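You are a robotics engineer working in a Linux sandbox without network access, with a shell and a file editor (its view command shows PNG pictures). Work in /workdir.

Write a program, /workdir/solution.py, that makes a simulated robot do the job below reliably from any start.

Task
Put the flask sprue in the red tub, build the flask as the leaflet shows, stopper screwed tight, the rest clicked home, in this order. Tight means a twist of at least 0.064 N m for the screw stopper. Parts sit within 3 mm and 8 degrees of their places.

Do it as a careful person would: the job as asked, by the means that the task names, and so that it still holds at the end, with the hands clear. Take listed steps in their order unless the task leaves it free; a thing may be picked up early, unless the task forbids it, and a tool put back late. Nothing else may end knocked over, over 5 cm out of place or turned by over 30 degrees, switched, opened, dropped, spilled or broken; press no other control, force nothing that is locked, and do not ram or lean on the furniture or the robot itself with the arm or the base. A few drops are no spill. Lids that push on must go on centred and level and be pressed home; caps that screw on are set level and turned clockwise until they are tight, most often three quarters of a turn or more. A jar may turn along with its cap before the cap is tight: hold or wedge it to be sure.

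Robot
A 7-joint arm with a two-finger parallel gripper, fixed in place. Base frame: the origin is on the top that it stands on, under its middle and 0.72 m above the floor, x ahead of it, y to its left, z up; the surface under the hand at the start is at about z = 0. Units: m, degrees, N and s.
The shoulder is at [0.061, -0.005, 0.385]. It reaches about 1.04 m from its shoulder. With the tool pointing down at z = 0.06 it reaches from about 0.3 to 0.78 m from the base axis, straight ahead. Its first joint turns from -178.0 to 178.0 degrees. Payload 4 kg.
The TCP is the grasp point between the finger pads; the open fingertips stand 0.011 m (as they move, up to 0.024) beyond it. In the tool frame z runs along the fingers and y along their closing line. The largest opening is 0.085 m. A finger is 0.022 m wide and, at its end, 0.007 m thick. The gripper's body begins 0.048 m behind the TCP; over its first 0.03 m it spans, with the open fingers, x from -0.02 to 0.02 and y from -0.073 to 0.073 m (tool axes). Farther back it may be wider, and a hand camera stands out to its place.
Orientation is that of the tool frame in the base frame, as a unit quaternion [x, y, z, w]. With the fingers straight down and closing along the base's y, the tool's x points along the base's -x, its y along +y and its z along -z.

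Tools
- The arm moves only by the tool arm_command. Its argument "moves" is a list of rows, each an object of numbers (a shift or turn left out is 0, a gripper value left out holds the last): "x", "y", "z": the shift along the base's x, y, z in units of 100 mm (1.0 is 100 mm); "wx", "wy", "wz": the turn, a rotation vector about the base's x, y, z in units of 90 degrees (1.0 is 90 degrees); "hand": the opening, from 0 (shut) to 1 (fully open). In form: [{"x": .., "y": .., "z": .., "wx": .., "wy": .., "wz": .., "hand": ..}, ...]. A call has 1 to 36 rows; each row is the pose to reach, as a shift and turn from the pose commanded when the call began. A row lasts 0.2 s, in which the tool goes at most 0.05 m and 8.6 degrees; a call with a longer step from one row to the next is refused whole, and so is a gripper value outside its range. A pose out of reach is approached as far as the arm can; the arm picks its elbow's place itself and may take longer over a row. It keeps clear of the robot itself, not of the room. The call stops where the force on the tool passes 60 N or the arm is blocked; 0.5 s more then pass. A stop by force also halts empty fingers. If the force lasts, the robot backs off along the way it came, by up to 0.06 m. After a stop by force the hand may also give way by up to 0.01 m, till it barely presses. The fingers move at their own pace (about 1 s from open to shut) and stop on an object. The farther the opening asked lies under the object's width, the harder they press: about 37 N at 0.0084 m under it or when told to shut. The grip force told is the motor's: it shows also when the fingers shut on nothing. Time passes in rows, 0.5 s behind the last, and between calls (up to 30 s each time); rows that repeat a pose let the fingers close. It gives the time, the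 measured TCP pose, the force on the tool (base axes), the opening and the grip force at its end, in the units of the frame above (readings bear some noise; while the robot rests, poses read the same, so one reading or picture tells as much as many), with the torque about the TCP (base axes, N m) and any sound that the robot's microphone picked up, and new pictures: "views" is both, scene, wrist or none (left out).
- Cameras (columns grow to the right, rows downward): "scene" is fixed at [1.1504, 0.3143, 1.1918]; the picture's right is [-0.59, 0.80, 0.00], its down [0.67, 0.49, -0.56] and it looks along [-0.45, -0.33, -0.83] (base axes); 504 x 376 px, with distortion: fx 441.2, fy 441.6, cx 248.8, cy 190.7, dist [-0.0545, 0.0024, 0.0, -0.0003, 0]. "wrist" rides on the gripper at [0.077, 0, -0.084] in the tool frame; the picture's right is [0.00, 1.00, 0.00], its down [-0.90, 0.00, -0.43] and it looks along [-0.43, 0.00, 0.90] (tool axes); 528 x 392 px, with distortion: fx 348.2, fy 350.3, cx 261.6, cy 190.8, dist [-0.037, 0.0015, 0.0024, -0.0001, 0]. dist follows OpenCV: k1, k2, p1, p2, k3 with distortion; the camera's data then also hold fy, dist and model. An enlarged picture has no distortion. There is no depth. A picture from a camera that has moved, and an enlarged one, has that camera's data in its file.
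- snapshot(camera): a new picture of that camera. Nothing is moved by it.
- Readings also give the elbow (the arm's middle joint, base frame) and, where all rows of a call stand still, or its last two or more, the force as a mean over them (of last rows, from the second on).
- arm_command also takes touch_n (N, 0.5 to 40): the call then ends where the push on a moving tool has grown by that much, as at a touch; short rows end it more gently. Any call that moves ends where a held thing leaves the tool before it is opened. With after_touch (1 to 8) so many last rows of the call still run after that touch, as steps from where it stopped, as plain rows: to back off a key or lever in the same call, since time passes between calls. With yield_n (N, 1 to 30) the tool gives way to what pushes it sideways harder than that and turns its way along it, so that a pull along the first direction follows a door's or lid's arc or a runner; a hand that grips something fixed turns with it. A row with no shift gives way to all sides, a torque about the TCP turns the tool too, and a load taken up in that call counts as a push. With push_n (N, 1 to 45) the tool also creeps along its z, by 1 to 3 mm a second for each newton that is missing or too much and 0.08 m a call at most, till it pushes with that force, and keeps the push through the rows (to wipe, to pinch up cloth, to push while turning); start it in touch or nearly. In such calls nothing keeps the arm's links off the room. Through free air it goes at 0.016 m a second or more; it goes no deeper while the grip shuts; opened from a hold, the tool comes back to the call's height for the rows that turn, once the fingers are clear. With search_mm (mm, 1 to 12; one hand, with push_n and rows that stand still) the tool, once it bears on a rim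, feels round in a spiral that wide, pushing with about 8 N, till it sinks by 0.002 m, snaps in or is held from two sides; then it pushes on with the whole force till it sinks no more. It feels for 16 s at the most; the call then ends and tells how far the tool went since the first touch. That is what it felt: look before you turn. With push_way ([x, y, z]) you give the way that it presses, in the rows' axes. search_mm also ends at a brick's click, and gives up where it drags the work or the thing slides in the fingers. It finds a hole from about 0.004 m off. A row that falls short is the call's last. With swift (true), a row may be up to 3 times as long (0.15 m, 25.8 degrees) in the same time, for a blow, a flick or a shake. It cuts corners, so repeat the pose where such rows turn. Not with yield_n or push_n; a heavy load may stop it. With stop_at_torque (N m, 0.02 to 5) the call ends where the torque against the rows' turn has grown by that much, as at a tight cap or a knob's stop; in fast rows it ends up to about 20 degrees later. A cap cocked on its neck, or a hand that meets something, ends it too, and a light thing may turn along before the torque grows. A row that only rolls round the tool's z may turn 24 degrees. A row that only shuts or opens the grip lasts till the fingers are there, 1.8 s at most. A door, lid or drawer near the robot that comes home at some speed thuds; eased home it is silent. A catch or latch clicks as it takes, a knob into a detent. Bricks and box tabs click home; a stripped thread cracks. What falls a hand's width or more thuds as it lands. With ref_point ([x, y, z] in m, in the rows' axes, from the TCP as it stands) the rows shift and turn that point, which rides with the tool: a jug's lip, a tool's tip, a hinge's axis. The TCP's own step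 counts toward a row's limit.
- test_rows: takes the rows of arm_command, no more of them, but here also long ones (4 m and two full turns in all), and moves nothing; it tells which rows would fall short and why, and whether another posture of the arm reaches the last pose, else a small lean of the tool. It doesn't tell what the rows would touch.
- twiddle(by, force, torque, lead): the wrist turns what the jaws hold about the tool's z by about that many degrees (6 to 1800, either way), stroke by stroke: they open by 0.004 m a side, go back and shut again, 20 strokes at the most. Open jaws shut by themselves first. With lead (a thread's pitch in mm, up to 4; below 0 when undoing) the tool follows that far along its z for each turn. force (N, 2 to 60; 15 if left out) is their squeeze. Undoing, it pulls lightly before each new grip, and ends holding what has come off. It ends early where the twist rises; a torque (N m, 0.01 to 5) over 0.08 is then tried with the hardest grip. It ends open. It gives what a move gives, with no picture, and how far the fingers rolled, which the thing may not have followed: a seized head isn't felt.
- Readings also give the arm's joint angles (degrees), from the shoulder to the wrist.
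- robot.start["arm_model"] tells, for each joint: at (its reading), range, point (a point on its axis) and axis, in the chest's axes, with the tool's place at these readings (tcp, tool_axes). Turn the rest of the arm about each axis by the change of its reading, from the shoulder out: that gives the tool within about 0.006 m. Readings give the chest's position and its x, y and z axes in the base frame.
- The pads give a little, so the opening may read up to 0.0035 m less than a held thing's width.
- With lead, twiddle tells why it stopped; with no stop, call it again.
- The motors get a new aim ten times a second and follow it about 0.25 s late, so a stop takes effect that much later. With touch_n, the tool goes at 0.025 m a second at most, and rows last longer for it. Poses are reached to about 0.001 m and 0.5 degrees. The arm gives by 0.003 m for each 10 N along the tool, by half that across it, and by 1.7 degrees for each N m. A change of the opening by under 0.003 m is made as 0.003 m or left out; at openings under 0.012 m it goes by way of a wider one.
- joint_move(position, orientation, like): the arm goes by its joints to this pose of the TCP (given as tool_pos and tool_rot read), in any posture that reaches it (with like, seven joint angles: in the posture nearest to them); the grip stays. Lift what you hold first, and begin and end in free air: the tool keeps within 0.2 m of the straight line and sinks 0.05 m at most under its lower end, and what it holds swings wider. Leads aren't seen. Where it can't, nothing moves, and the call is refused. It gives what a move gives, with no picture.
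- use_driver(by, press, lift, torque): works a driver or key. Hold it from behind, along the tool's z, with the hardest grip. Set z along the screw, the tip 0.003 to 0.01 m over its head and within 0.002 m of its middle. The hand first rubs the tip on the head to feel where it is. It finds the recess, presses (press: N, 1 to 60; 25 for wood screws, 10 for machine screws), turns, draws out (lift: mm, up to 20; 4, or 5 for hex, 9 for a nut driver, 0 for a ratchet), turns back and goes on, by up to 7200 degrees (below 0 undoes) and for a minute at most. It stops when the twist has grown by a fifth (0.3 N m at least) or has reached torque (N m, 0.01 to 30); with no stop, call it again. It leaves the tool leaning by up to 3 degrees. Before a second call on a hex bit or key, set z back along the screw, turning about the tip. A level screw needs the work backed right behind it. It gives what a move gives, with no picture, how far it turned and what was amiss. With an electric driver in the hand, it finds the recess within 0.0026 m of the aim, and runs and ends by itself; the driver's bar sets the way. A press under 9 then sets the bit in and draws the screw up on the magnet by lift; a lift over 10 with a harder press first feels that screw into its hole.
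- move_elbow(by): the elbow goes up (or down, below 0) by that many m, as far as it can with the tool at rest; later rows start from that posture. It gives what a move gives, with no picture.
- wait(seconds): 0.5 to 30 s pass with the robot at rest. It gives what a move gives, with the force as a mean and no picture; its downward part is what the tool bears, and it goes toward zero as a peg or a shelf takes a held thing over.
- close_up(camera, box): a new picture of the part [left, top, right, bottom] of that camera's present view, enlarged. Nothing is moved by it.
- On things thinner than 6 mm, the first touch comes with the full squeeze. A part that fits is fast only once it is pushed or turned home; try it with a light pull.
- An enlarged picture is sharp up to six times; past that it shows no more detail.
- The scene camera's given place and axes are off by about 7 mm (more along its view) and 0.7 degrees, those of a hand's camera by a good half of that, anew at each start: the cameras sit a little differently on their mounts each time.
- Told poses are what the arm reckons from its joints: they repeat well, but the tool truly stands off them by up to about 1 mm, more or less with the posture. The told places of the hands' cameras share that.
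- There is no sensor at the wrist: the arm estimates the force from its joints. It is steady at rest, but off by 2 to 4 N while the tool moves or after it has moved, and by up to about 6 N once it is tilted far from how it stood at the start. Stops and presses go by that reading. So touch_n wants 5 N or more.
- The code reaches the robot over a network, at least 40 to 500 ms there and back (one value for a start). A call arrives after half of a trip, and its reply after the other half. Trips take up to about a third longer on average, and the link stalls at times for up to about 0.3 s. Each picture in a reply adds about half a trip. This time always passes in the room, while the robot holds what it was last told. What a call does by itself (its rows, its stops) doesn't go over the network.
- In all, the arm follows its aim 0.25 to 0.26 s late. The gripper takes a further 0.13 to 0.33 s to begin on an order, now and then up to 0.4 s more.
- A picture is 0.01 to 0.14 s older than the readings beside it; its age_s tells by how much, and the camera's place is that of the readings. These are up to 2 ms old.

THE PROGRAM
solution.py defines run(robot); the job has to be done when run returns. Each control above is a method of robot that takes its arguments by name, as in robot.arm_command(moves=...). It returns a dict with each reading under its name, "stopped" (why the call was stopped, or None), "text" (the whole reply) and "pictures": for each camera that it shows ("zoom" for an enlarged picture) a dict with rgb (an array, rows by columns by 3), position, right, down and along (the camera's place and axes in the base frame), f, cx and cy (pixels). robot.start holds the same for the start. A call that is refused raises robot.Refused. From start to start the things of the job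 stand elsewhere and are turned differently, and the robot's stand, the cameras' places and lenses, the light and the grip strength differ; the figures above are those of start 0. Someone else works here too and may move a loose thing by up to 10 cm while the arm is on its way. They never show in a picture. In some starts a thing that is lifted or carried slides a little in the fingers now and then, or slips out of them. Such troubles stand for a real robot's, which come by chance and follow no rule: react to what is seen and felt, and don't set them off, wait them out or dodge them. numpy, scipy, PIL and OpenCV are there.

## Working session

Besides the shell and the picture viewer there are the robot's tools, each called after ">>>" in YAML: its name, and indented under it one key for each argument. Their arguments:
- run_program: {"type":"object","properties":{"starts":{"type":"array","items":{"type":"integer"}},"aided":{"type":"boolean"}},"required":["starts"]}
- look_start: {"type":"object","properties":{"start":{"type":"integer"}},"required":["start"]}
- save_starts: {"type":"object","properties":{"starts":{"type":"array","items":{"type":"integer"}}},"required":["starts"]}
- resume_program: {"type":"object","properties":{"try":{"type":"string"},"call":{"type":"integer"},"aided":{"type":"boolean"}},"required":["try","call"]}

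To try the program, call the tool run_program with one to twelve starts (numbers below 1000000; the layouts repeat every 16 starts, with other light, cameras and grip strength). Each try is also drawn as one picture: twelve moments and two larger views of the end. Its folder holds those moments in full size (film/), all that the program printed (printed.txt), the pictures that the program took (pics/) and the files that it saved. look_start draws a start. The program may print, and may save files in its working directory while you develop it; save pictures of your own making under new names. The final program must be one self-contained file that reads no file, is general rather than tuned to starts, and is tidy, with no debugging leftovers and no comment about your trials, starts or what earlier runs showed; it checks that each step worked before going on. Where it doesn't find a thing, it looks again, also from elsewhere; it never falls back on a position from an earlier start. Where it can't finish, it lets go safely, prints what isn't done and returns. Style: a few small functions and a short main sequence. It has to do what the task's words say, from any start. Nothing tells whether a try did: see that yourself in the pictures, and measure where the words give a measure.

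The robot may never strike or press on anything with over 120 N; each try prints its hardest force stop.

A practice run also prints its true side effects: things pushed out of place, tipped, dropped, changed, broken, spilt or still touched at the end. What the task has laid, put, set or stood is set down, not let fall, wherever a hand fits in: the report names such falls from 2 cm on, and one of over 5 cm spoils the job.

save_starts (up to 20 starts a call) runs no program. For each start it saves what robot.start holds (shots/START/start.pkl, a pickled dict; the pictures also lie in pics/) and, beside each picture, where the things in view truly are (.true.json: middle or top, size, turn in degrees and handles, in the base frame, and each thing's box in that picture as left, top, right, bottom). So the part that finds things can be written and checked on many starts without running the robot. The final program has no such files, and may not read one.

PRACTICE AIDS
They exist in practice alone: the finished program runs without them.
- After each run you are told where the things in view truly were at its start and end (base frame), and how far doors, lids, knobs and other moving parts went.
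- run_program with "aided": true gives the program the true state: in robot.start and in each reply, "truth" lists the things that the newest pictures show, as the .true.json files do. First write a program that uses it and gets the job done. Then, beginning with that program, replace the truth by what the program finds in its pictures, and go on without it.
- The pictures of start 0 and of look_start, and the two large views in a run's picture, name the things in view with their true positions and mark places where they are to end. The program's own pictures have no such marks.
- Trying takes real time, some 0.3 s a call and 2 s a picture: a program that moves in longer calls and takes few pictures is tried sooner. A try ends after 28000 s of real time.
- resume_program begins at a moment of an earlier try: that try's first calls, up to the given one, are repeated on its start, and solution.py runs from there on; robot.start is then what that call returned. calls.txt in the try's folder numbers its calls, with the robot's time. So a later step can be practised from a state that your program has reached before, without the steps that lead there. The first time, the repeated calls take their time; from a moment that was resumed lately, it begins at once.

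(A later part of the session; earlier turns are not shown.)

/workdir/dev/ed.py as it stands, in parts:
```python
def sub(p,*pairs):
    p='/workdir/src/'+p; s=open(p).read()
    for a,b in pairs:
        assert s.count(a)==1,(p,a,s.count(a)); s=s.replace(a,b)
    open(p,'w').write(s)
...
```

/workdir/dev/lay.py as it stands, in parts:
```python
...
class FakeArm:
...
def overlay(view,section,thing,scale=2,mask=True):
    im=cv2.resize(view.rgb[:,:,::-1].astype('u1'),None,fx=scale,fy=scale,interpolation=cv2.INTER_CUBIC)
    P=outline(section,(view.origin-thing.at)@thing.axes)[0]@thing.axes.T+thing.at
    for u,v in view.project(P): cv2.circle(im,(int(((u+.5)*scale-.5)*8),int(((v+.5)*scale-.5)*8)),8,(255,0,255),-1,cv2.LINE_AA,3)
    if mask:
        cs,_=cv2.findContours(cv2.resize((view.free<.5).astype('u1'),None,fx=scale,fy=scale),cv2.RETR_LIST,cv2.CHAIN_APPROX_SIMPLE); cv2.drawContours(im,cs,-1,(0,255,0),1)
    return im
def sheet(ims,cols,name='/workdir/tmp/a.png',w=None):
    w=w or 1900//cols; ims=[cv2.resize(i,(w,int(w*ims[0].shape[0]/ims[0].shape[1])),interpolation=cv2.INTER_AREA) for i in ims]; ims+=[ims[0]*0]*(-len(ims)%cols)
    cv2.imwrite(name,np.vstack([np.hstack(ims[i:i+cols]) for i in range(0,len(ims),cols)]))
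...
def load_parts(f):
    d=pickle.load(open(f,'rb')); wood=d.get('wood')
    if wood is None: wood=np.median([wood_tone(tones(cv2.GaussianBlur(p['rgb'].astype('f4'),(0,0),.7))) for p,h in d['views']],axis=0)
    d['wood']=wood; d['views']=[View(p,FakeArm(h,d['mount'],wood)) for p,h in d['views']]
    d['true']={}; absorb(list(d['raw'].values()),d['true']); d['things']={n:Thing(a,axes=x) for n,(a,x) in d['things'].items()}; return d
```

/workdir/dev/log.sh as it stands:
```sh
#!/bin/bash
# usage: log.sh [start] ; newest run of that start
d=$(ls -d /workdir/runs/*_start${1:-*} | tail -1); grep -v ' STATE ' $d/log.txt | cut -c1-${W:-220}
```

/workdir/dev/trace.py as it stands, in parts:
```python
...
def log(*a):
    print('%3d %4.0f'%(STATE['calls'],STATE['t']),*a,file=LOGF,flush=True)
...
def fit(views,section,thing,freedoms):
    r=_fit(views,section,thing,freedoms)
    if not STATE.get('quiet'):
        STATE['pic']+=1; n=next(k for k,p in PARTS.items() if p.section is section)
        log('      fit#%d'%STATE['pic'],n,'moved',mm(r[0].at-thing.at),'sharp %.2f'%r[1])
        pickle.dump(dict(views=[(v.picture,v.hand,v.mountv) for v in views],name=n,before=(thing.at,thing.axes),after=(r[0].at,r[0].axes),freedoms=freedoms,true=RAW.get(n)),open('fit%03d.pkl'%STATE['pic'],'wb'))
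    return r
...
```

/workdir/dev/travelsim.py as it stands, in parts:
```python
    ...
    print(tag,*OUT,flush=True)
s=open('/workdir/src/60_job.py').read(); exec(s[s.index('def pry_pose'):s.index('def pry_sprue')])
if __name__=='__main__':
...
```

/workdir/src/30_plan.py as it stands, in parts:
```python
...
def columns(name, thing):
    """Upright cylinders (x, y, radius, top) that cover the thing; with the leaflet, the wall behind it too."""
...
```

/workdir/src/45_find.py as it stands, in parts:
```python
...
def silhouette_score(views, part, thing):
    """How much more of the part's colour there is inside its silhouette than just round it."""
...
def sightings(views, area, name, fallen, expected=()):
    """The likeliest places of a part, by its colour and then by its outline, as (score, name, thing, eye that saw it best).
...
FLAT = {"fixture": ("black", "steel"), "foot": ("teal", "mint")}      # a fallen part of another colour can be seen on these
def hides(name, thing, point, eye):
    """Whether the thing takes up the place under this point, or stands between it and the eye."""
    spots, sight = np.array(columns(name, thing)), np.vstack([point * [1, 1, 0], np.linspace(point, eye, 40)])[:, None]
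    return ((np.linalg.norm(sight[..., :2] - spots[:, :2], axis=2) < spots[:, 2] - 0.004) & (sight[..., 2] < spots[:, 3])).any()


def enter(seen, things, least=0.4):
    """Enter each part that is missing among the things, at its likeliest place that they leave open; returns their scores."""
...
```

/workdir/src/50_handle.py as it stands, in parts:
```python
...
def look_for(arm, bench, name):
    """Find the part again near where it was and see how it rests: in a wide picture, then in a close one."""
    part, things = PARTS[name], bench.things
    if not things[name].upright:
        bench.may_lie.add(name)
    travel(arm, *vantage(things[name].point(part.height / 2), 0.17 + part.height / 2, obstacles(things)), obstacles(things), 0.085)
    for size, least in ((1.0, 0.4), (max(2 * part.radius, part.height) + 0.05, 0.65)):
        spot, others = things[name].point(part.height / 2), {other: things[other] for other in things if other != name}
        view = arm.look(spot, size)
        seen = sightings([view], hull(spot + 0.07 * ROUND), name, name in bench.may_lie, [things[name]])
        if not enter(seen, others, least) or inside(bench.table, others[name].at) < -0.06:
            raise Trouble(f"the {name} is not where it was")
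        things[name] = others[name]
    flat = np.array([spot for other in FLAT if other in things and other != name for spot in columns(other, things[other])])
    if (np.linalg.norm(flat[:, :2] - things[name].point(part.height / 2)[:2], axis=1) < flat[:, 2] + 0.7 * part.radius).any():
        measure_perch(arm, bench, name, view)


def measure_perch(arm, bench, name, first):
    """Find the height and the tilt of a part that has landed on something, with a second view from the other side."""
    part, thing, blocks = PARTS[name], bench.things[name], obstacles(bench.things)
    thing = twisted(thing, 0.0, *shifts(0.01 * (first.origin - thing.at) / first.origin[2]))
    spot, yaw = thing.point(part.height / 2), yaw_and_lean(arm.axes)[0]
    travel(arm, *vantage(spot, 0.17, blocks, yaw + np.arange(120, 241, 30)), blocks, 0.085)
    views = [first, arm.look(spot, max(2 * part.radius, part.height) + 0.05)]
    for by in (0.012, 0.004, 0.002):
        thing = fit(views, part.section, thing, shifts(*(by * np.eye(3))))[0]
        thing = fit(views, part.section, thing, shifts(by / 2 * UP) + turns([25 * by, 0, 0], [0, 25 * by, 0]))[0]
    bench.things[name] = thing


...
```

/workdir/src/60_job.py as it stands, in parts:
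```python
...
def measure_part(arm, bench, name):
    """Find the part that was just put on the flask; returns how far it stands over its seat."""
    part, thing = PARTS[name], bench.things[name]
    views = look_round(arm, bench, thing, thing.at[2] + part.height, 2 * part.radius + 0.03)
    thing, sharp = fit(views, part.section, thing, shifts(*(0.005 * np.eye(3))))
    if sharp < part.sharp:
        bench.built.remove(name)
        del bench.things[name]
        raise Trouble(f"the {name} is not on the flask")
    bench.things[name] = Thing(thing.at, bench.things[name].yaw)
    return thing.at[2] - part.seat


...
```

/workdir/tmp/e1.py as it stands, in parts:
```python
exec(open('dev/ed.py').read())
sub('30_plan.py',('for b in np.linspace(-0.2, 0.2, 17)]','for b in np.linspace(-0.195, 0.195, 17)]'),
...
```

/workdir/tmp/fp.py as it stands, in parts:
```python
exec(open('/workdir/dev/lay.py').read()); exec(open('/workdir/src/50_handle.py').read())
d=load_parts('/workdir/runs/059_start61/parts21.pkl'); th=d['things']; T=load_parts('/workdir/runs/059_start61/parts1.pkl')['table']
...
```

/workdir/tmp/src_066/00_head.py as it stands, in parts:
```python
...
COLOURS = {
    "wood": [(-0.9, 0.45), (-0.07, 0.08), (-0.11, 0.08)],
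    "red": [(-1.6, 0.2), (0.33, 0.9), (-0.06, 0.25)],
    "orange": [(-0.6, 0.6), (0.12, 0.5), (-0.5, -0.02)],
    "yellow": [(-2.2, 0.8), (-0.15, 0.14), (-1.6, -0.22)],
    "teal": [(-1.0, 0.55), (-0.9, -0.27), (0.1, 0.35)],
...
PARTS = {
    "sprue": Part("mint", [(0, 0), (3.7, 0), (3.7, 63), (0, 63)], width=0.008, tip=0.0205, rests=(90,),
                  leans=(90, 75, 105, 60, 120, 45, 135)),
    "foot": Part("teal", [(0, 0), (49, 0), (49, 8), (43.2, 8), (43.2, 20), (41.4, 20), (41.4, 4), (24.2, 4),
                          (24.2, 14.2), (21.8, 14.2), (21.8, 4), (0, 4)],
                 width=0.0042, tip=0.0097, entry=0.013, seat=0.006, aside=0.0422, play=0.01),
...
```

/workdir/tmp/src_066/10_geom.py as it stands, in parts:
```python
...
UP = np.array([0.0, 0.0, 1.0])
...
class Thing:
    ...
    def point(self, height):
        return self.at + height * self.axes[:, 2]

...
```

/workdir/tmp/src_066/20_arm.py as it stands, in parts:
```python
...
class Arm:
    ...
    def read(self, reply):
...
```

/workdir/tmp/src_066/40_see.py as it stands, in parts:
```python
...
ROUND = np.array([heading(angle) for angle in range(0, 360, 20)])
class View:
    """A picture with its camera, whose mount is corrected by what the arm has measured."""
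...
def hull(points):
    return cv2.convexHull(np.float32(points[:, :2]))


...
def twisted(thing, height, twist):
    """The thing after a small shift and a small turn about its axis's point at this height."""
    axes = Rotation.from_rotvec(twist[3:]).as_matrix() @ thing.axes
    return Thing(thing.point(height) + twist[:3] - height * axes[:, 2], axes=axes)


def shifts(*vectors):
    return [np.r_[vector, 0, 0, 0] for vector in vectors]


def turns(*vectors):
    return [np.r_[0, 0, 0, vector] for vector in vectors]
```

```bash
cd /workdir; cat dev/lay.py; cat tmp/ev.py
```

```text
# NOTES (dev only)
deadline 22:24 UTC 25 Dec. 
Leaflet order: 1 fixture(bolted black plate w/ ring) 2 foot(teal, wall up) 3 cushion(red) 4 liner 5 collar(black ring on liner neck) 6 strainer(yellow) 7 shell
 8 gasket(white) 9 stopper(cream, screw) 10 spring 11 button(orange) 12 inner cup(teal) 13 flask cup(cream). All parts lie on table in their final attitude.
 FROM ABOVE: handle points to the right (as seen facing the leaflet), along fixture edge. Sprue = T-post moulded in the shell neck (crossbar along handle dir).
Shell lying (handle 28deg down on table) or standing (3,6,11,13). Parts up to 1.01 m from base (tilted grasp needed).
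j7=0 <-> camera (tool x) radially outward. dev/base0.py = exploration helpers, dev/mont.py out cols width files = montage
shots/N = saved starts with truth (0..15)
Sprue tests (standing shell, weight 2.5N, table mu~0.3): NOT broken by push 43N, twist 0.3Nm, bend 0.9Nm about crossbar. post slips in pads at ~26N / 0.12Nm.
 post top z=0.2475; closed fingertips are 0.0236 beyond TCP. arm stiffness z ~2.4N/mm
Profiles mm (r,z): foot base r49 z0-8, wall 41.4-43.2 top20, floor~5, inner ring 21.8-24.2 top14.2 | cushion r20.5 chamf 19@20 dish 13@20,12@17 | liner r39, shoulder flat r27.2@155.3, neck r19 top169 inner 14.8/16.2
 collar 27/19.4 h10 | strainer flange 19.1 z30-36,18.2@37, inner13, body14.4 | spring 6.6/4.2 h20 | inner cup 25, 23.2@30 | gasket 22/16.4 h8 | stopper r21 z11-25 recess 12.4/11.4 floor20 hole7
 button 11, 10@16 | cup 34.6 z0-22, 28.8@50, 27.1@52.  Fixture bolts at +-53.2mm (bright hex tops z~8) -> hand-eye calibration targets (need lateral offsets too).
close_up returns no readings. Real time ~0.25 s per sim s + 2 s/picture. Elbow wanders when rolling the tool in rows; joint_move(like) resets.
import pickle,json,glob,sys
exec(open('/workdir/src/00_head.py').read()); exec(open('/workdir/src/10_geom.py').read()); exec(open('/workdir/src/30_plan.py').read()); exec(open('/workdir/dev/aided.py').read())
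FIX={0:(.600,-.140),1:(.594,-.131),2:(.489,.257),3:(.49,.275),4:(.603,-.147),5:(.331,-.107),6:(.594,-.142),7:(.6,-.148),8:(.603,-.133),9:(.351,-.505),10:(.597,-.153),11:(.337,-.532),12:(.394,.465),13:(.600,-.140),14:(.601,.252),15:(.58,-.144)}
def layout(k):
    things={}
    for f in sorted(glob.glob(f'/workdir/shots/{k}/pics/*.true.json')):
        j=json.load(open(f)); absorb(j if isinstance(j,list) else j['things'],things)
    things['fixture']=Thing(np.r_[FIX[k],0.0],0); return things
def start(k): return pickle.load(open(f'/workdir/shots/{k}/start.pkl','rb'))
class FakeArm:
    def __init__(s,hand,mount=np.zeros(6),wood=None): s.position,s.axes,s.opening=hand; s.mount=mount; s.wood=wood
def surveys():
    for f in sorted(glob.glob('/workdir/runs/*/survey.pkl')):
        d=pickle.load(open(f,'rb')); k=int(f.split('start')[1].split('/')[0]); th={}; absorb(list(d['raw'].values()),th); th['fixture']=Thing(np.r_[FIX[k%16],0.0],0)
        yield k,[View(p,FakeArm(h)) for p,h in d['views']],d['table'],th
exec(open('/workdir/src/40_see.py').read())
def overlay(view,section,thing,scale=2,mask=True):
    im=cv2.resize(view.rgb[:,:,::-1].astype('u1'),None,fx=scale,fy=scale,interpolation=cv2.INTER_CUBIC)
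    P=outline(section,(view.origin-thing.at)@thing.axes)[0]@thing.axes.T+thing.at
    for u,v in view.project(P): cv2.circle(im,(int(((u+.5)*scale-.5)*8),int(((v+.5)*scale-.5)*8)),8,(255,0,255),-1,cv2.LINE_AA,3)
    if mask:
        cs,_=cv2.findContours(cv2.resize((view.free<.5).astype('u1'),None,fx=scale,fy=scale),cv2.RETR_LIST,cv2.CHAIN_APPROX_SIMPLE); cv2.drawContours(im,cs,-1,(0,255,0),1)
    return im
def sheet(ims,cols,name='/workdir/tmp/a.png',w=None):
    w=w or 1900//cols; ims=[cv2.resize(i,(w,int(w*ims[0].shape[0]/ims[0].shape[1])),interpolation=cv2.INTER_AREA) for i in ims]; ims+=[ims[0]*0]*(-len(ims)%cols)
    cv2.imwrite(name,np.vstack([np.hstack(ims[i:i+cols]) for i in range(0,len(ims),cols)]))
exec(open('/workdir/src/45_find.py').read())
def plan_view(th,table=None,title='',extra=(),S=420):
    im=np.full((int(1.9*S),int(1.5*S),3),255,np.uint8); px=lambda p:(int((p[0]+.3)*S),int((.95-p[1])*S))
    if table is not None: cv2.fillPoly(im,[np.array([px(p) for p in table.reshape(-1,2)])],(179,222,245))
    for c in STAND: cv2.circle(im,px(c),int(c[2]*S),(150,150,150),-1)
    for n,t in th.items():
        if n=='sprue': continue
        for c in columns(n,t): cv2.circle(im,px(c),max(1,int(c[2]*S)),{'leaflet':(220,220,220),'tub':(0,0,255),'fixture':(0,0,0),'shell':(200,200,0)}.get(n,(255,80,80)),-1)
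    for n,t in th.items(): cv2.putText(im,n,px(t.at),0,.4,(0,110,0),1,cv2.LINE_AA)
    for r in (.32,.66): cv2.circle(im,px((.06,0)),int(r*S),(100,100,100),1)
    for p in extra: cv2.circle(im,px(p),3,(255,0,255),-1)
    cv2.putText(im,title,(10,30),0,1,(0,0,0),2); return im
def load_fit(run,n):
    d=pickle.load(open(glob.glob(f'/workdir/runs/{run:03d}_start*' if isinstance(run,int) else f'/workdir/runs/{run}')[0]+'/fit%03d.pkl'%n,'rb'))
    d['views']=[View(p,FakeArm(h,m)) for p,h,m in d['views']]
    for k in('before','after'): d[k]=Thing(d[k][0],axes=d[k][1])
    return d
def raw2(v): return cv2.resize(v.rgb[:,:,::-1].astype('u1'),None,fx=2,fy=2,interpolation=cv2.INTER_CUBIC)
def load_parts(f):
    d=pickle.load(open(f,'rb')); wood=d.get('wood')
    if wood is None: wood=np.median([wood_tone(tones(cv2.GaussianBlur(p['rgb'].astype('f4'),(0,0),.7))) for p,h in d['views']],axis=0)
    d['wood']=wood; d['views']=[View(p,FakeArm(h,d['mount'],wood)) for p,h in d['views']]
    d['true']={}; absorb(list(d['raw'].values()),d['true']); d['things']={n:Thing(a,axes=x) for n,(a,x) in d['things'].items()}; return d
# offline check of enter() on all saved surveys and close looks
exec(open('/workdir/dev/lay.py').read())
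from multiprocessing import Pool
cv2.setNumThreads(1)
def one(f):
    try: d=load_parts(f)
    except Exception: return None
    vs=d['views']; tr=d['true']; names=d['names']
    if (len(vs)>1)!=(sys.argv[1]=='s'): return None
    fallen=set(d.get('fallen',['shell']))|{'sprue'}
    th={n:t for n,t in d['things'].items() if n not in names}
    seen=[x for n in names for x in sightings(vs,d['table'],n,n in fallen,[d['things'][n]] if len(vs)==1 and n in d['things'] else [])]
    sc=enter(seen,th); out=[]
    for n in names:
        if n not in d['raw']: continue
        c=np.array(d['raw'][n]['centre'])
        if n not in sc: out.append(n+' MISSING(best %s)'%[round(float(x[0]),2) for x in seen if x[1]==n and np.linalg.norm((x[2].point(PARTS[n].height/2)-c)[:2])<.035][:3]); continue
        e=np.linalg.norm((th[n].point(PARTS[n].height/2)-c)[:2])
        if e>(0.03 if n=='shell' else 0.012): out.append('%s off %.0f s%.2f'%(n,e*1e3,sc[n]))
    return f.split('runs/')[1],out
if __name__=='__main__':
    fs=[f for g in sys.argv[2:] for f in sorted(glob.glob(f'/workdir/runs/{g}'))]
    R=[r for r in Pool(2).imap(one,fs) if r]
    print(len(R),'checked')
    for f,o in R:
        if o: print(f,*o)
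```

```bash
cd /workdir && W=200 dev/log.sh 3 | tail -32; cat > tmp/pc.py <<'E'
exec(open('/workdir/dev/lay.py').read())
ims=[]
for n in (11,12,15,36):
    d=load_parts(f'/workdir/runs/067_start3/parts{n}.pkl'); vs=d['views']
    seen=sightings(vs,d['table'],'cushion',True,[d['things']['cushion']])
    th={k:t for k,t in d['things'].items() if k!='cushion'}
    seen.sort(key=lambda e:-e[0])
    print(n,d['raw']['cushion'])
    for s,name,t,eye in seen[:5]:
        mid=t.point(.01)
        print('  %.2f'%s,(t.at*1e3).round(1),t.upright,[o for o in th if PARTS[name].colour in FLAT.get(o,COLOURS) and hides(o,th[o],mid,eye)], 'sil %.2f'%silhouette_score(vs,PARTS[name],t))
    ims.append(overlay(vs[0],PARTS['cushion'].section,seen[0][2]))
sheet(ims,2,w=700)
E
python tmp/pc.py
```

```text
388  767    found#20 1 views; spring(208.9 386.0 0.0)y0s1.63
388  767    look_for spring -> None | (208.9 386.0 0.0)y0  TRUE(208.0 386.0 0.0) y33.0 t0
392  774    found#21 1 views; button(410.3 162.8 0.0)y0s1.55
393  774    found#22 1 views; button(410.1 162.3 0.0)y0s2.00
393  774    look_for button -> None | (410.1 162.3 0.0)y0  TRUE(410.0 163.0 0.0) y-16.0 t0
397  781    found#23 1 views; collar(762.0 139.1 0.0)y0s1.49
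398  781    found#24 1 views; collar(761.5 138.8 0.0)y0s1.84
398  781    look_for collar -> None | (761.5 138.8 0.0)y0  TRUE(761.0 139.0 0.0) y116.0 t0
403  791    found#25 1 views; gasket(201.2 507.6 0.0)y0s1.49
404  791    found#26 1 views; gasket(201.0 506.9 0.0)y0s1.93
404  791    look_for gasket -> None | (201.0 506.9 0.0)y0  TRUE(200.0 507.0 0.0) y56.0 t0
408  797    found#27 1 views; cup(269.8 387.1 0.0)y61s1.54
409  797    found#28 1 views; cup(269.9 386.9 0.0)y61s1.72
409  797    look_for cup -> None | (269.9 386.9 0.0)y61  TRUE(269.0 387.0 0.0) y94.0 t0
413  808    found#29 1 views; stopper(92.2 482.7 0.0)y0s1.35
414  808    found#30 1 views; stopper(92.4 482.7 0.0)y0s1.59
414  808    look_for stopper -> None | (92.4 482.7 0.0)y0  TRUE(91.0 483.0 0.5) y146.0 t0
419  818    found#31 1 views; strainer(752.9 384.1 0.0)y0s1.26
420  818    found#32 1 views; strainer(752.7 383.7 0.0)y0s1.67
420  818    look_for strainer -> None | (752.7 383.7 0.0)y0  TRUE(752.0 385.0 0.5) y-53.0 t0
424  825    found#33 1 views; liner(665.7 277.1 0.0)y0s1.36
425  825    found#34 1 views; liner(665.6 276.7 0.0)y0s1.51
425  825    look_for liner -> None | (665.6 276.7 0.0)y0  TRUE(665.0 277.0 0.5) y26.0 t0
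429  832    found#35 1 views; cushion(482.8 219.3 0.0)y61s0.68
430  832    found#36 1 views; cushion MISSING
430  832 !! TROUBLE in look_for : the cushion is not where it was w84.7 sq0
430  832 add_part cushion
438  853    press cushion -> None |   TRUE(484.0 221.0 26.0) y-128.0 t0
446  874       fit#26 cushion moved (-0.5 1.5 -6.7) sharp 0.15
446  874    measure_part cushion -> -0.0067 | (500.0 261.0 3.3)y180  TRUE(484.0 221.0 26.0) y-128.0 t0
446  874 DONE
446  874 END
11 {'name': 'liner cushion', 'centre': [0.484, 0.221, 0.036], 'size': [0.041, 0.041, 0.02], 'yaw': -128.0, 'tilt': 0, 'foot_top_z': [0.026, 0.046]}
  0.71 [483.4 219.8   0. ] True [] sil 0.49
  0.69 [483.5 219.9   0. ] True [] sil 0.48
  0.67 [491.4 217.   20.5] False [] sil 0.34
  0.67 [483.4 219.9   0. ] True [] sil 0.49
  0.65 [472.4 223.9  20.5] False [] sil 0.32
12 {'name': 'liner cushion', 'centre': [0.484, 0.221, 0.036], 'size': [0.041, 0.041, 0.02], 'yaw': -128.0, 'tilt': 0, 'foot_top_z': [0.026, 0.046]}
  0.61 [490.  216.9  20.5] False [] sil 0.12
  0.60 [478.2 208.5  20.5] False [] sil 0.16
  0.59 [478.6 208.2  20.5] False [] sil 0.15
  0.59 [478.9 228.2  20.5] False [] sil 0.11
  0.59 [479.5 228.3  20.5] False [] sil 0.10
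15 {'name': 'liner cushion', 'centre': [0.484, 0.221, 0.036], 'size': [0.041, 0.041, 0.02], 'yaw': -128.0, 'tilt': 0, 'foot_top_z': [0.026, 0.046]}
  0.59 [476.7 208.3  20.5] False [] sil 0.12
  0.59 [480.1 228.3  20.5] False [] sil 0.11
  0.58 [480.1 228.3  20.5] False [] sil 0.11
  0.57 [485.4 220.7   0. ] True [] sil 0.37
  0.56 [485.5 220.7   0. ] True [] sil 0.38
36 {'name': 'liner cushion', 'centre': [0.484, 0.221, 0.036], 'size': [0.041, 0.041, 0.02], 'yaw': -128.0, 'tilt': 0, 'foot_top_z': [0.026, 0.046]}
  0.65 [470.3 220.1  20.5] False [] sil 0.12
  0.64 [488.2 212.9  20.5] False [] sil 0.13
  0.59 [480.5 230.3  20.5] False [] sil 0.20
  0.58 [485.6 211.   20.5] False [] sil 0.19
  0.57 [480.4 230.3  20.5] False [] sil 0.20
```

View /workdir/tmp/a.png

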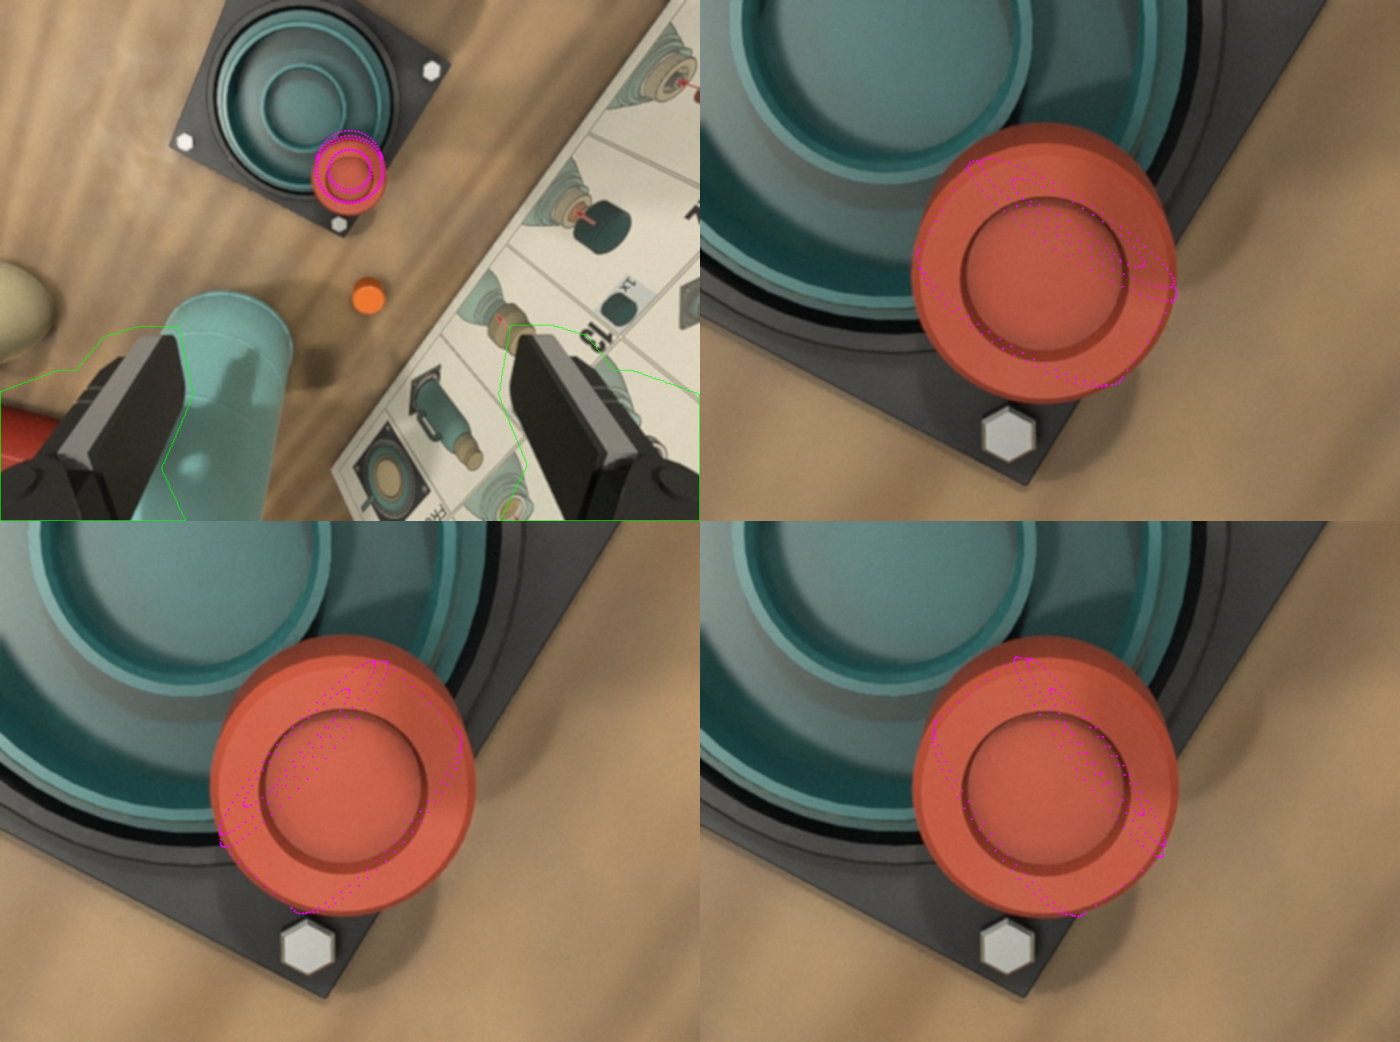

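```bash
cd /workdir && cat > tmp/mp.py <<'E'
import glob,re,collections
R=collections.defaultdict(list)
for f in glob.glob('runs/06[0-6]*/log.txt')+glob.glob('runs/05[3-9]*/log.txt'):
    L=open(f).read().split('\n')
    for i,l in enumerate(L):
        m=re.search(r'measure_part (.*?) -> (\S+)',l)
        if m:
            g=re.search(r'moved \((.*?)\) sharp (\S+)',L[i-1]); v=[float(x) for x in g[1].split()]
            R[m[1]].append((float(m[2])*1e3,(v[0]**2+v[1]**2)**.5,float(g[2]),f))
for n,v in R.items():
    print(n,len(v),'z',[round(x[0],1) for x in sorted(v)[:3]],[round(x[0],1) for x in sorted(v)[-3:]],'lat',[round(x,1) for x in sorted(x[1] for x in v)[-3:]],'sharp',sorted(x[2] for x in v)[:4])
E
python tmp/mp.py; grep -h measure_perch runs/067*/log.txt | cut -c1-150
```

```text
foot 38 z [-0.9, -0.9, -0.7] [0.3, 0.4, 0.7] lat [1.5, 1.6, 1.6] sharp [0.18, 0.2, 0.2, 0.21]
cushion 37 z [-0.9, -0.8, -0.8] [0.6, 0.8, 1.0] lat [1.1, 1.2, 1.6] sharp [0.33, 0.34, 0.34, 0.34]
liner 36 z [-0.4, -0.2, -0.2] [0.8, 0.8, 1.1] lat [1.8, 1.8, 1.9] sharp [0.24, 0.24, 0.24, 0.25]
collar 37 z [-1.6, -1.5, -1.4] [-0.1, -0.1, 3.9] lat [1.7, 2.1, 2.3] sharp [0.16, 0.27, 0.27, 0.27]
strainer 33 z [-0.6, -0.4, -0.4] [1.0, 1.1, 1.1] lat [1.6, 2.1, 2.2] sharp [0.32, 0.32, 0.33, 0.33]
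shell 32 z [-1.1, -1.1, -1.0] [0.6, 0.6, 0.9] lat [2.9, 3.4, 3.5] sharp [0.17, 0.17, 0.17, 0.17]
gasket 32 z [-1.4, -1.3, -1.1] [-0.1, 0.1, 0.2] lat [1.2, 1.2, 1.2] sharp [0.29, 0.29, 0.3, 0.3]
stopper 62 z [-1.8, -1.7, -1.7] [5.6, 5.6, 5.8] lat [1.3, 1.3, 1.7] sharp [0.24, 0.27, 0.27, 0.27]
spring 33 z [-1.3, -1.2, -1.2] [2.1, 2.2, 2.4] lat [1.5, 1.6, 1.7] sharp [0.23, 0.25, 0.25, 0.26]
button 30 z [-1.2, -1.0, -1.0] [0.2, 0.3, 0.3] lat [1.3, 1.4, 1.4] sharp [0.38, 0.38, 0.39, 0.39]
inner cup 30 z [-1.4, -1.2, -1.2] [0.2, 0.5, 1.2] lat [1.0, 1.1, 1.7] sharp [0.35, 0.38, 0.38, 0.39]
cup 31 z [-1.7, -1.6, -1.6] [0.2, 0.6, 0.8] lat [0.9, 1.3, 3.5] sharp [0.36, 0.37, 0.37, 0.37]
159  300    measure_perch foot -> None | (595.8 -228.5 7.3)y-0t8.9  TRUE(596.0 -230.0 7.0) y56.0 t9
242  455    measure_perch foot -> None | (616.3 -146.4 11.8)y0t7.2  TRUE(615.0 -146.0 12.0) y-77.0 t8
356  679    measure_perch cushion -> None | (612.0 -150.0 19.4)y61  TRUE(612.0 -150.0 20.0) y81.0 t0
167  316    measure_perch foot -> None | (560.9 244.1 11.4)y1t13.5  TRUE(563.0 244.0 11.0) y-24.0 t14
242  455    measure_perch foot -> None | (504.6 335.3 6.0)y0t9.0  TRUE(504.0 338.0 9.0) y99.0 t11
185  302    measure_perch foot -> None | (661.2 -181.2 10.1)y0t12.0  TRUE(663.0 -182.0 10.0) y-64.0 t12
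263  433    measure_perch foot -> None | (555.5 -59.0 6.9)y0t4.7  TRUE(555.0 -57.0 7.0) y26.0 t9
393  654    measure_perch cushion -> None | (589.2 -133.0 19.7)y61t31.2  TRUE(593.0 -136.0 29.0) y-164.0 t146
494  812    measure_perch cushion -> None | (611.9 -139.3 29.6)y177t90.0  TRUE(602.0 -139.0 30.0) y86.0 t90
550  914    measure_perch cushion -> None | (612.0 -139.2 29.9)y177t90.1  TRUE(602.0 -139.0 30.0) y86.0 t90
611 1020    measure_perch cushion -> None | (592.0 -138.1 30.0)y-3t90.0  TRUE(602.0 -139.0 30.0) y86.0 t90
```

```bash
cd /workdir && grep -H "measure_part spring" runs/05[3-9]*/log.txt runs/06*/log.txt | sed 's/runs.//; s/.log.txt//' | cut -c1-150
```

```text
053_start1013:839 1768    measure_part spring -> 0.002142 | (350.2 -108.2 213.1)y30  TRUE(351.0 -110.0 211.0) y-179.0 t0
053_start1013:846 1785    measure_part spring -> -0.0003578 | (349.8 -109.4 210.6)y30  TRUE(351.0 -110.0 211.0) y-179.0 t0
053_start44:596 1296    measure_part spring -> 0.0001832 | (382.6 467.0 211.2)y-30  TRUE(383.0 467.0 211.0) y178.0 t0
053_start48:604 1365    measure_part spring -> -0.0009492 | (599.3 -139.6 210.1)y-30  TRUE(599.0 -140.0 211.0) y59.0 t0
053_start52:635 1462    measure_part spring -> 0.001543 | (600.2 -139.4 212.5)y60  TRUE(601.0 -140.0 211.0) y148.0 t0
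053_start53:686 1642    measure_part spring -> -0.000762 | (350.8 -109.8 210.2)y30  TRUE(350.0 -110.0 211.0) y-179.0 t0
053_start56:616 1300    measure_part spring -> -0.0001921 | (601.3 -138.4 210.8)y135  TRUE(601.0 -139.0 211.0) y-75.0 t0
053_start58:679 1653    measure_part spring -> -0.00085 | (600.9 -141.4 210.2)y-15  TRUE(601.0 -141.0 211.0) y114.0 t0
062_start68:768 1558    measure_part spring -> 0.001626 | (602.1 -139.1 212.6)y60  TRUE(601.0 -141.0 211.0) y149.0 t0
062_start69:692 1232    measure_part spring -> -0.0001174 | (351.6 -109.7 210.9)y30  TRUE(351.0 -109.0 211.0) y-177.0 t0
062_start70:849 1478    measure_part spring -> -0.0003033 | (600.4 -139.2 210.7)y60  TRUE(600.0 -139.0 211.0) y26.0 t0
062_start73:849 1833    measure_part spring -> 0.001245 | (325.6 -523.6 212.2)y-75  TRUE(326.0 -524.0 211.0) y14.0 t0
062_start74:704 1415    measure_part spring -> -0.0013 | (599.8 -141.8 209.7)y-30  TRUE(599.0 -141.0 211.0) y89.0 t0
062_start75:672 1235    measure_part spring -> 0.001603 | (328.4 -523.1 212.6)y45  TRUE(326.0 -523.0 211.0) y-163.0 t0
062_start76:718 1370    measure_part spring -> -0.0006481 | (381.4 468.1 210.4)y30  TRUE(382.0 468.0 211.0) y175.0 t0
064_start80:758 1546    measure_part spring -> 0.0006347 | (600.1 -140.5 211.6)y-30  TRUE(601.0 -140.0 211.0) y59.0 t0
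064_start81:675 1168    measure_part spring -> 0.0007523 | (600.7 -139.2 211.8)y-15  TRUE(601.0 -140.0 211.0) y-149.0 t0
064_start82:800 1576    measure_part spring -> 0.001792 | (499.6 259.0 212.8)y-30  TRUE(499.0 260.0 211.0) y-82.0 t0
064_start87:785 1592    measure_part spring -> -0.0008674 | (599.3 -138.7 210.1)y-15  TRUE(600.0 -139.0 211.0) y54.0 t0
064_start88:893 1742    measure_part spring -> 0.001143 | (602.5 -138.1 212.1)y-165  TRUE(601.0 -140.0 211.0) y-74.0 t0
066_start100:752 1430    measure_part spring -> -0.001199 | (600.6 -140.2 209.8)y120  
066_start101:633 1166    measure_part spring -> 0.002359 | (350.6 -111.5 213.4)y30  
066_start101:640 1180    measure_part spring -> 2.539e-05 | (350.9 -110.5 211.0)y30  
066_start103:721 1587    measure_part spring -> -0.0001583 | (601.2 -139.8 210.8)y-15  
066_start104:705 1288    measure_part spring -> -0.001197 | (600.0 -139.7 209.8)y135  
066_start105:694 1430    measure_part spring -> -0.000253 | (323.6 -523.3 210.7)y-75  
066_start106:802 1803    measure_part spring -> 0.002151 | (600.6 -142.4 213.2)y-30  
066_start106:809 1820    measure_part spring -> -5.687e-05 | (600.8 -141.3 210.9)y-30  
066_start107:661 1276    measure_part spring -> 0.001677 | (322.7 -524.0 212.7)y-15  
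066_start108:684 1265    measure_part spring -> 0.001608 | (382.2 467.1 212.6)y30  
066_start109:584 1118    measure_part spring -> -0.0007072 | (599.6 -140.9 210.3)y135  
066_start110:753 1346    measure_part spring -> 5.869e-05 | (601.3 259.9 211.1)y60  
066_start111:593 1074    measure_part spring -> -0.0005153 | (599.6 -139.9 210.5)y-15  
```

```bash
cd /workdir && cp -r src tmp/src_ctx11a && cat > tmp/e.py <<'E'
exec(open('dev/ed.py').read())
sub('src/60_job.py',("""    if sharp < part.sharp:
        bench.built.remove(name)""","""    if sharp < part.sharp or thing.at[2] < part.seat - 0.004:
        bench.built.remove(name)"""))
sub('src/50_handle.py',("""        seen = sightings([view], hull(spot + 0.07 * ROUND), name, name in bench.may_lie, [things[name]])
""","""        levels = (0.0, 0.012, 0.025) if perched(bench, name) else (0.0,)
        expected = [twisted(things[name], 0.0, *shifts(level * (view.origin - spot) / view.origin[2])) for level in levels]
        seen = sightings([view], hull(spot + 0.07 * ROUND), name, name in bench.may_lie, expected)
"""),("""    flat = np.array([spot for other in FLAT if other in things and other != name for spot in columns(other, things[other])])
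    if (np.linalg.norm(flat[:, :2] - things[name].point(part.height / 2)[:2], axis=1) < flat[:, 2] + 0.7 * part.radius).any():
        measure_perch(arm, bench, name, view)
""","""    if perched(bench, name):
        measure_perch(arm, bench, name, view)


def perched(bench, name):
    \"\"\"Whether the part lies on the fixture or on the foot.\"\"\"
    part, things = PARTS[name], bench.things
    flat = np.array([spot for other in FLAT if other in things and other != name for spot in columns(other, things[other])])
    return (np.linalg.norm(flat[:, :2] - things[name].point(part.height / 2)[:2], axis=1) < flat[:, 2] + 0.7 * part.radius).any()
"""),("""    thing = twisted(thing, 0.0, *shifts(0.01 * (first.origin - thing.at) / first.origin[2]))
""",""))
E
python tmp/e.py && ./build.sh && cat > tmp/pc.py <<'E'
exec(open('/workdir/dev/lay.py').read())
exec(open('/workdir/src/50_handle.py').read())
import re
class B: pass
for d0 in sorted(glob.glob('/workdir/runs/067_*')):
    L=open(d0+'/log.txt').read().split('\n')
    cases=[]
    for i,l in enumerate(L):
        if 'measure_perch' in l and '->' in l:
            k=int(re.search(r'fit#(\d+)',L[i-1])[1]); n=int(re.search(r'found#(\d+)',L[i-7])[1]); cases.append((n,k,l))
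        if 'views; cushion MISSING' in l and ' 1 views' in l and 'found' in L[i-1] and ' 1 views' in L[i-1] and 'MISSING' not in L[i-1]: cases.append((int(re.search(r'found#(\d+)',l)[1]),None,l))
    for n,k,l in cases[:6]:
        ds=[load_parts(f'{d0}/parts{m}.pkl') for m in (n-1,n)]; name=ds[0]['names'][0]; part=PARTS[name]
        b=B(); b.things=things=dict(ds[0]['things']); out=[]
        for d,least in zip(ds,(.4,.65)):
            view=d['views'][0]; spot=things[name].point(part.height/2); others={o:things[o] for o in things if o!=name}
            levels=(0,.012,.025) if perched(b,name) else (0,)
            ex=[twisted(things[name],0.0,*shifts(level*(view.origin-spot)/view.origin[2])) for level in levels]
            sc=enter(sightings([view],hull(spot+.07*ROUND),name,True,ex),others,least)
            if not sc: out.append('MISSING'); break
            things[name]=others[name]; out.append('%s %s s%.2f'%((things[name].at*1e3).round(0),'U' if things[name].upright else 'L' if things[name].lying else 'F',sc[name]))
        if k and sc:
            f=pickle.load(open(d0+'/fit%03d.pkl'%k,'rb')); views=[View(p,FakeArm(h,m,ds[0]['wood'])) for p,h,m in f['views']]; thing=things[name]
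            for by in (.012,.004,.002):
                thing=fit(views,part.section,thing,shifts(*(by*np.eye(3))))[0]
                thing,sh=fit(views,part.section,thing,shifts(by/2*UP)+turns([25*by,0,0],[0,25*by,0]))
            out.append('=> %s t%.0f sh%.2f'%((thing.at*1e3).round(0),np.degrees(np.arccos(thing.axes[2,2])),sh))
        t=ds[1]['raw'][name]
        print(d0[-8:],n,name,*out,'| true',t['centre'],t['tilt'])
E
python tmp/pc.py
```

```text
11 {'name': 'liner cushion', 'centre': [0.484, 0.221, 0.036], 'size': [0.041, 0.041, 0.02], 'yaw': -128.0, 'tilt': 0, 'foot_top_z': [0.026, 0.046]}
  0.71 [483.4 219.8   0. ] True [] sil 0.49
  0.69 [483.5 219.9   0. ] True [] sil 0.48
  0.67 [491.4 217.   20.5] False [] sil 0.34
  0.67 [483.4 219.9   0. ] True [] sil 0.49
  0.65 [472.4 223.9  20.5] False [] sil 0.32
12 {'name': 'liner cushion', 'centre': [0.484, 0.221, 0.036], 'size': [0.041, 0.041, 0.02], 'yaw': -128.0, 'tilt': 0, 'foot_top_z': [0.026, 0.046]}
  0.61 [490.  216.9  20.5] False [] sil 0.12
  0.60 [478.2 208.5  20.5] False [] sil 0.16
  0.59 [478.6 208.2  20.5] False [] sil 0.15
  0.59 [478.9 228.2  20.5] False [] sil 0.11
  0.59 [479.5 228.3  20.5] False [] sil 0.10
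15 {'name': 'liner cushion', 'centre': [0.484, 0.221, 0.036], 'size': [0.041, 0.041, 0.02], 'yaw': -128.0, 'tilt': 0, 'foot_top_z': [0.026, 0.046]}
  0.59 [476.7 208.3  20.5] False [] sil 0.12
  0.59 [480.1 228.3  20.5] False [] sil 0.11
  0.58 [480.1 228.3  20.5] False [] sil 0.11
  0.57 [485.4 220.7   0. ] True [] sil 0.37
  0.56 [485.5 220.7   0. ] True [] sil 0.38
36 {'name': 'liner cushion', 'centre': [0.484, 0.221, 0.036], 'size': [0.041, 0.041, 0.02], 'yaw': -128.0, 'tilt': 0, 'foot_top_z': [0.026, 0.046]}
  0.65 [470.3 220.1  20.5] False [] sil 0.12
  0.64 [488.2 212.9  20.5] False [] sil 0.13
  0.59 [480.5 230.3  20.5] False [] sil 0.20
  0.58 [485.6 211.   20.5] False [] sil 0.19
  0.57 [480.4 230.3  20.5] False [] sil 0.20Traceback (most recent call last):
  File "/workdir/tmp/e.py", line 2, in <module>
    sub('src/60_job.py',("""    if sharp < part.sharp:
    ~~~^^^^^^^^^^^^^^^^^^^^^^^^^^^^^^^^^^^^^^^^^^^^^^^
            bench.built.remove(name)""","""    if sharp < part.sharp or thing.at[2] < part.seat - 0.004:
            ^^^^^^^^^^^^^^^^^^^^^^^^^^^^^^^^^^^^^^^^^^^^^^^^^^^^^^^^^^^^^^^^^^^^^^^^^^^^^^^^^^^^^^^^^^^^
            bench.built.remove(name)"""))
            ^^^^^^^^^^^^^^^^^^^^^^^^^^^^^
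  File "<string>", line 2, in sub
FileNotFoundError: [Errno 2] No such file or directory: '/workdir/src/src/60_job.py'
```

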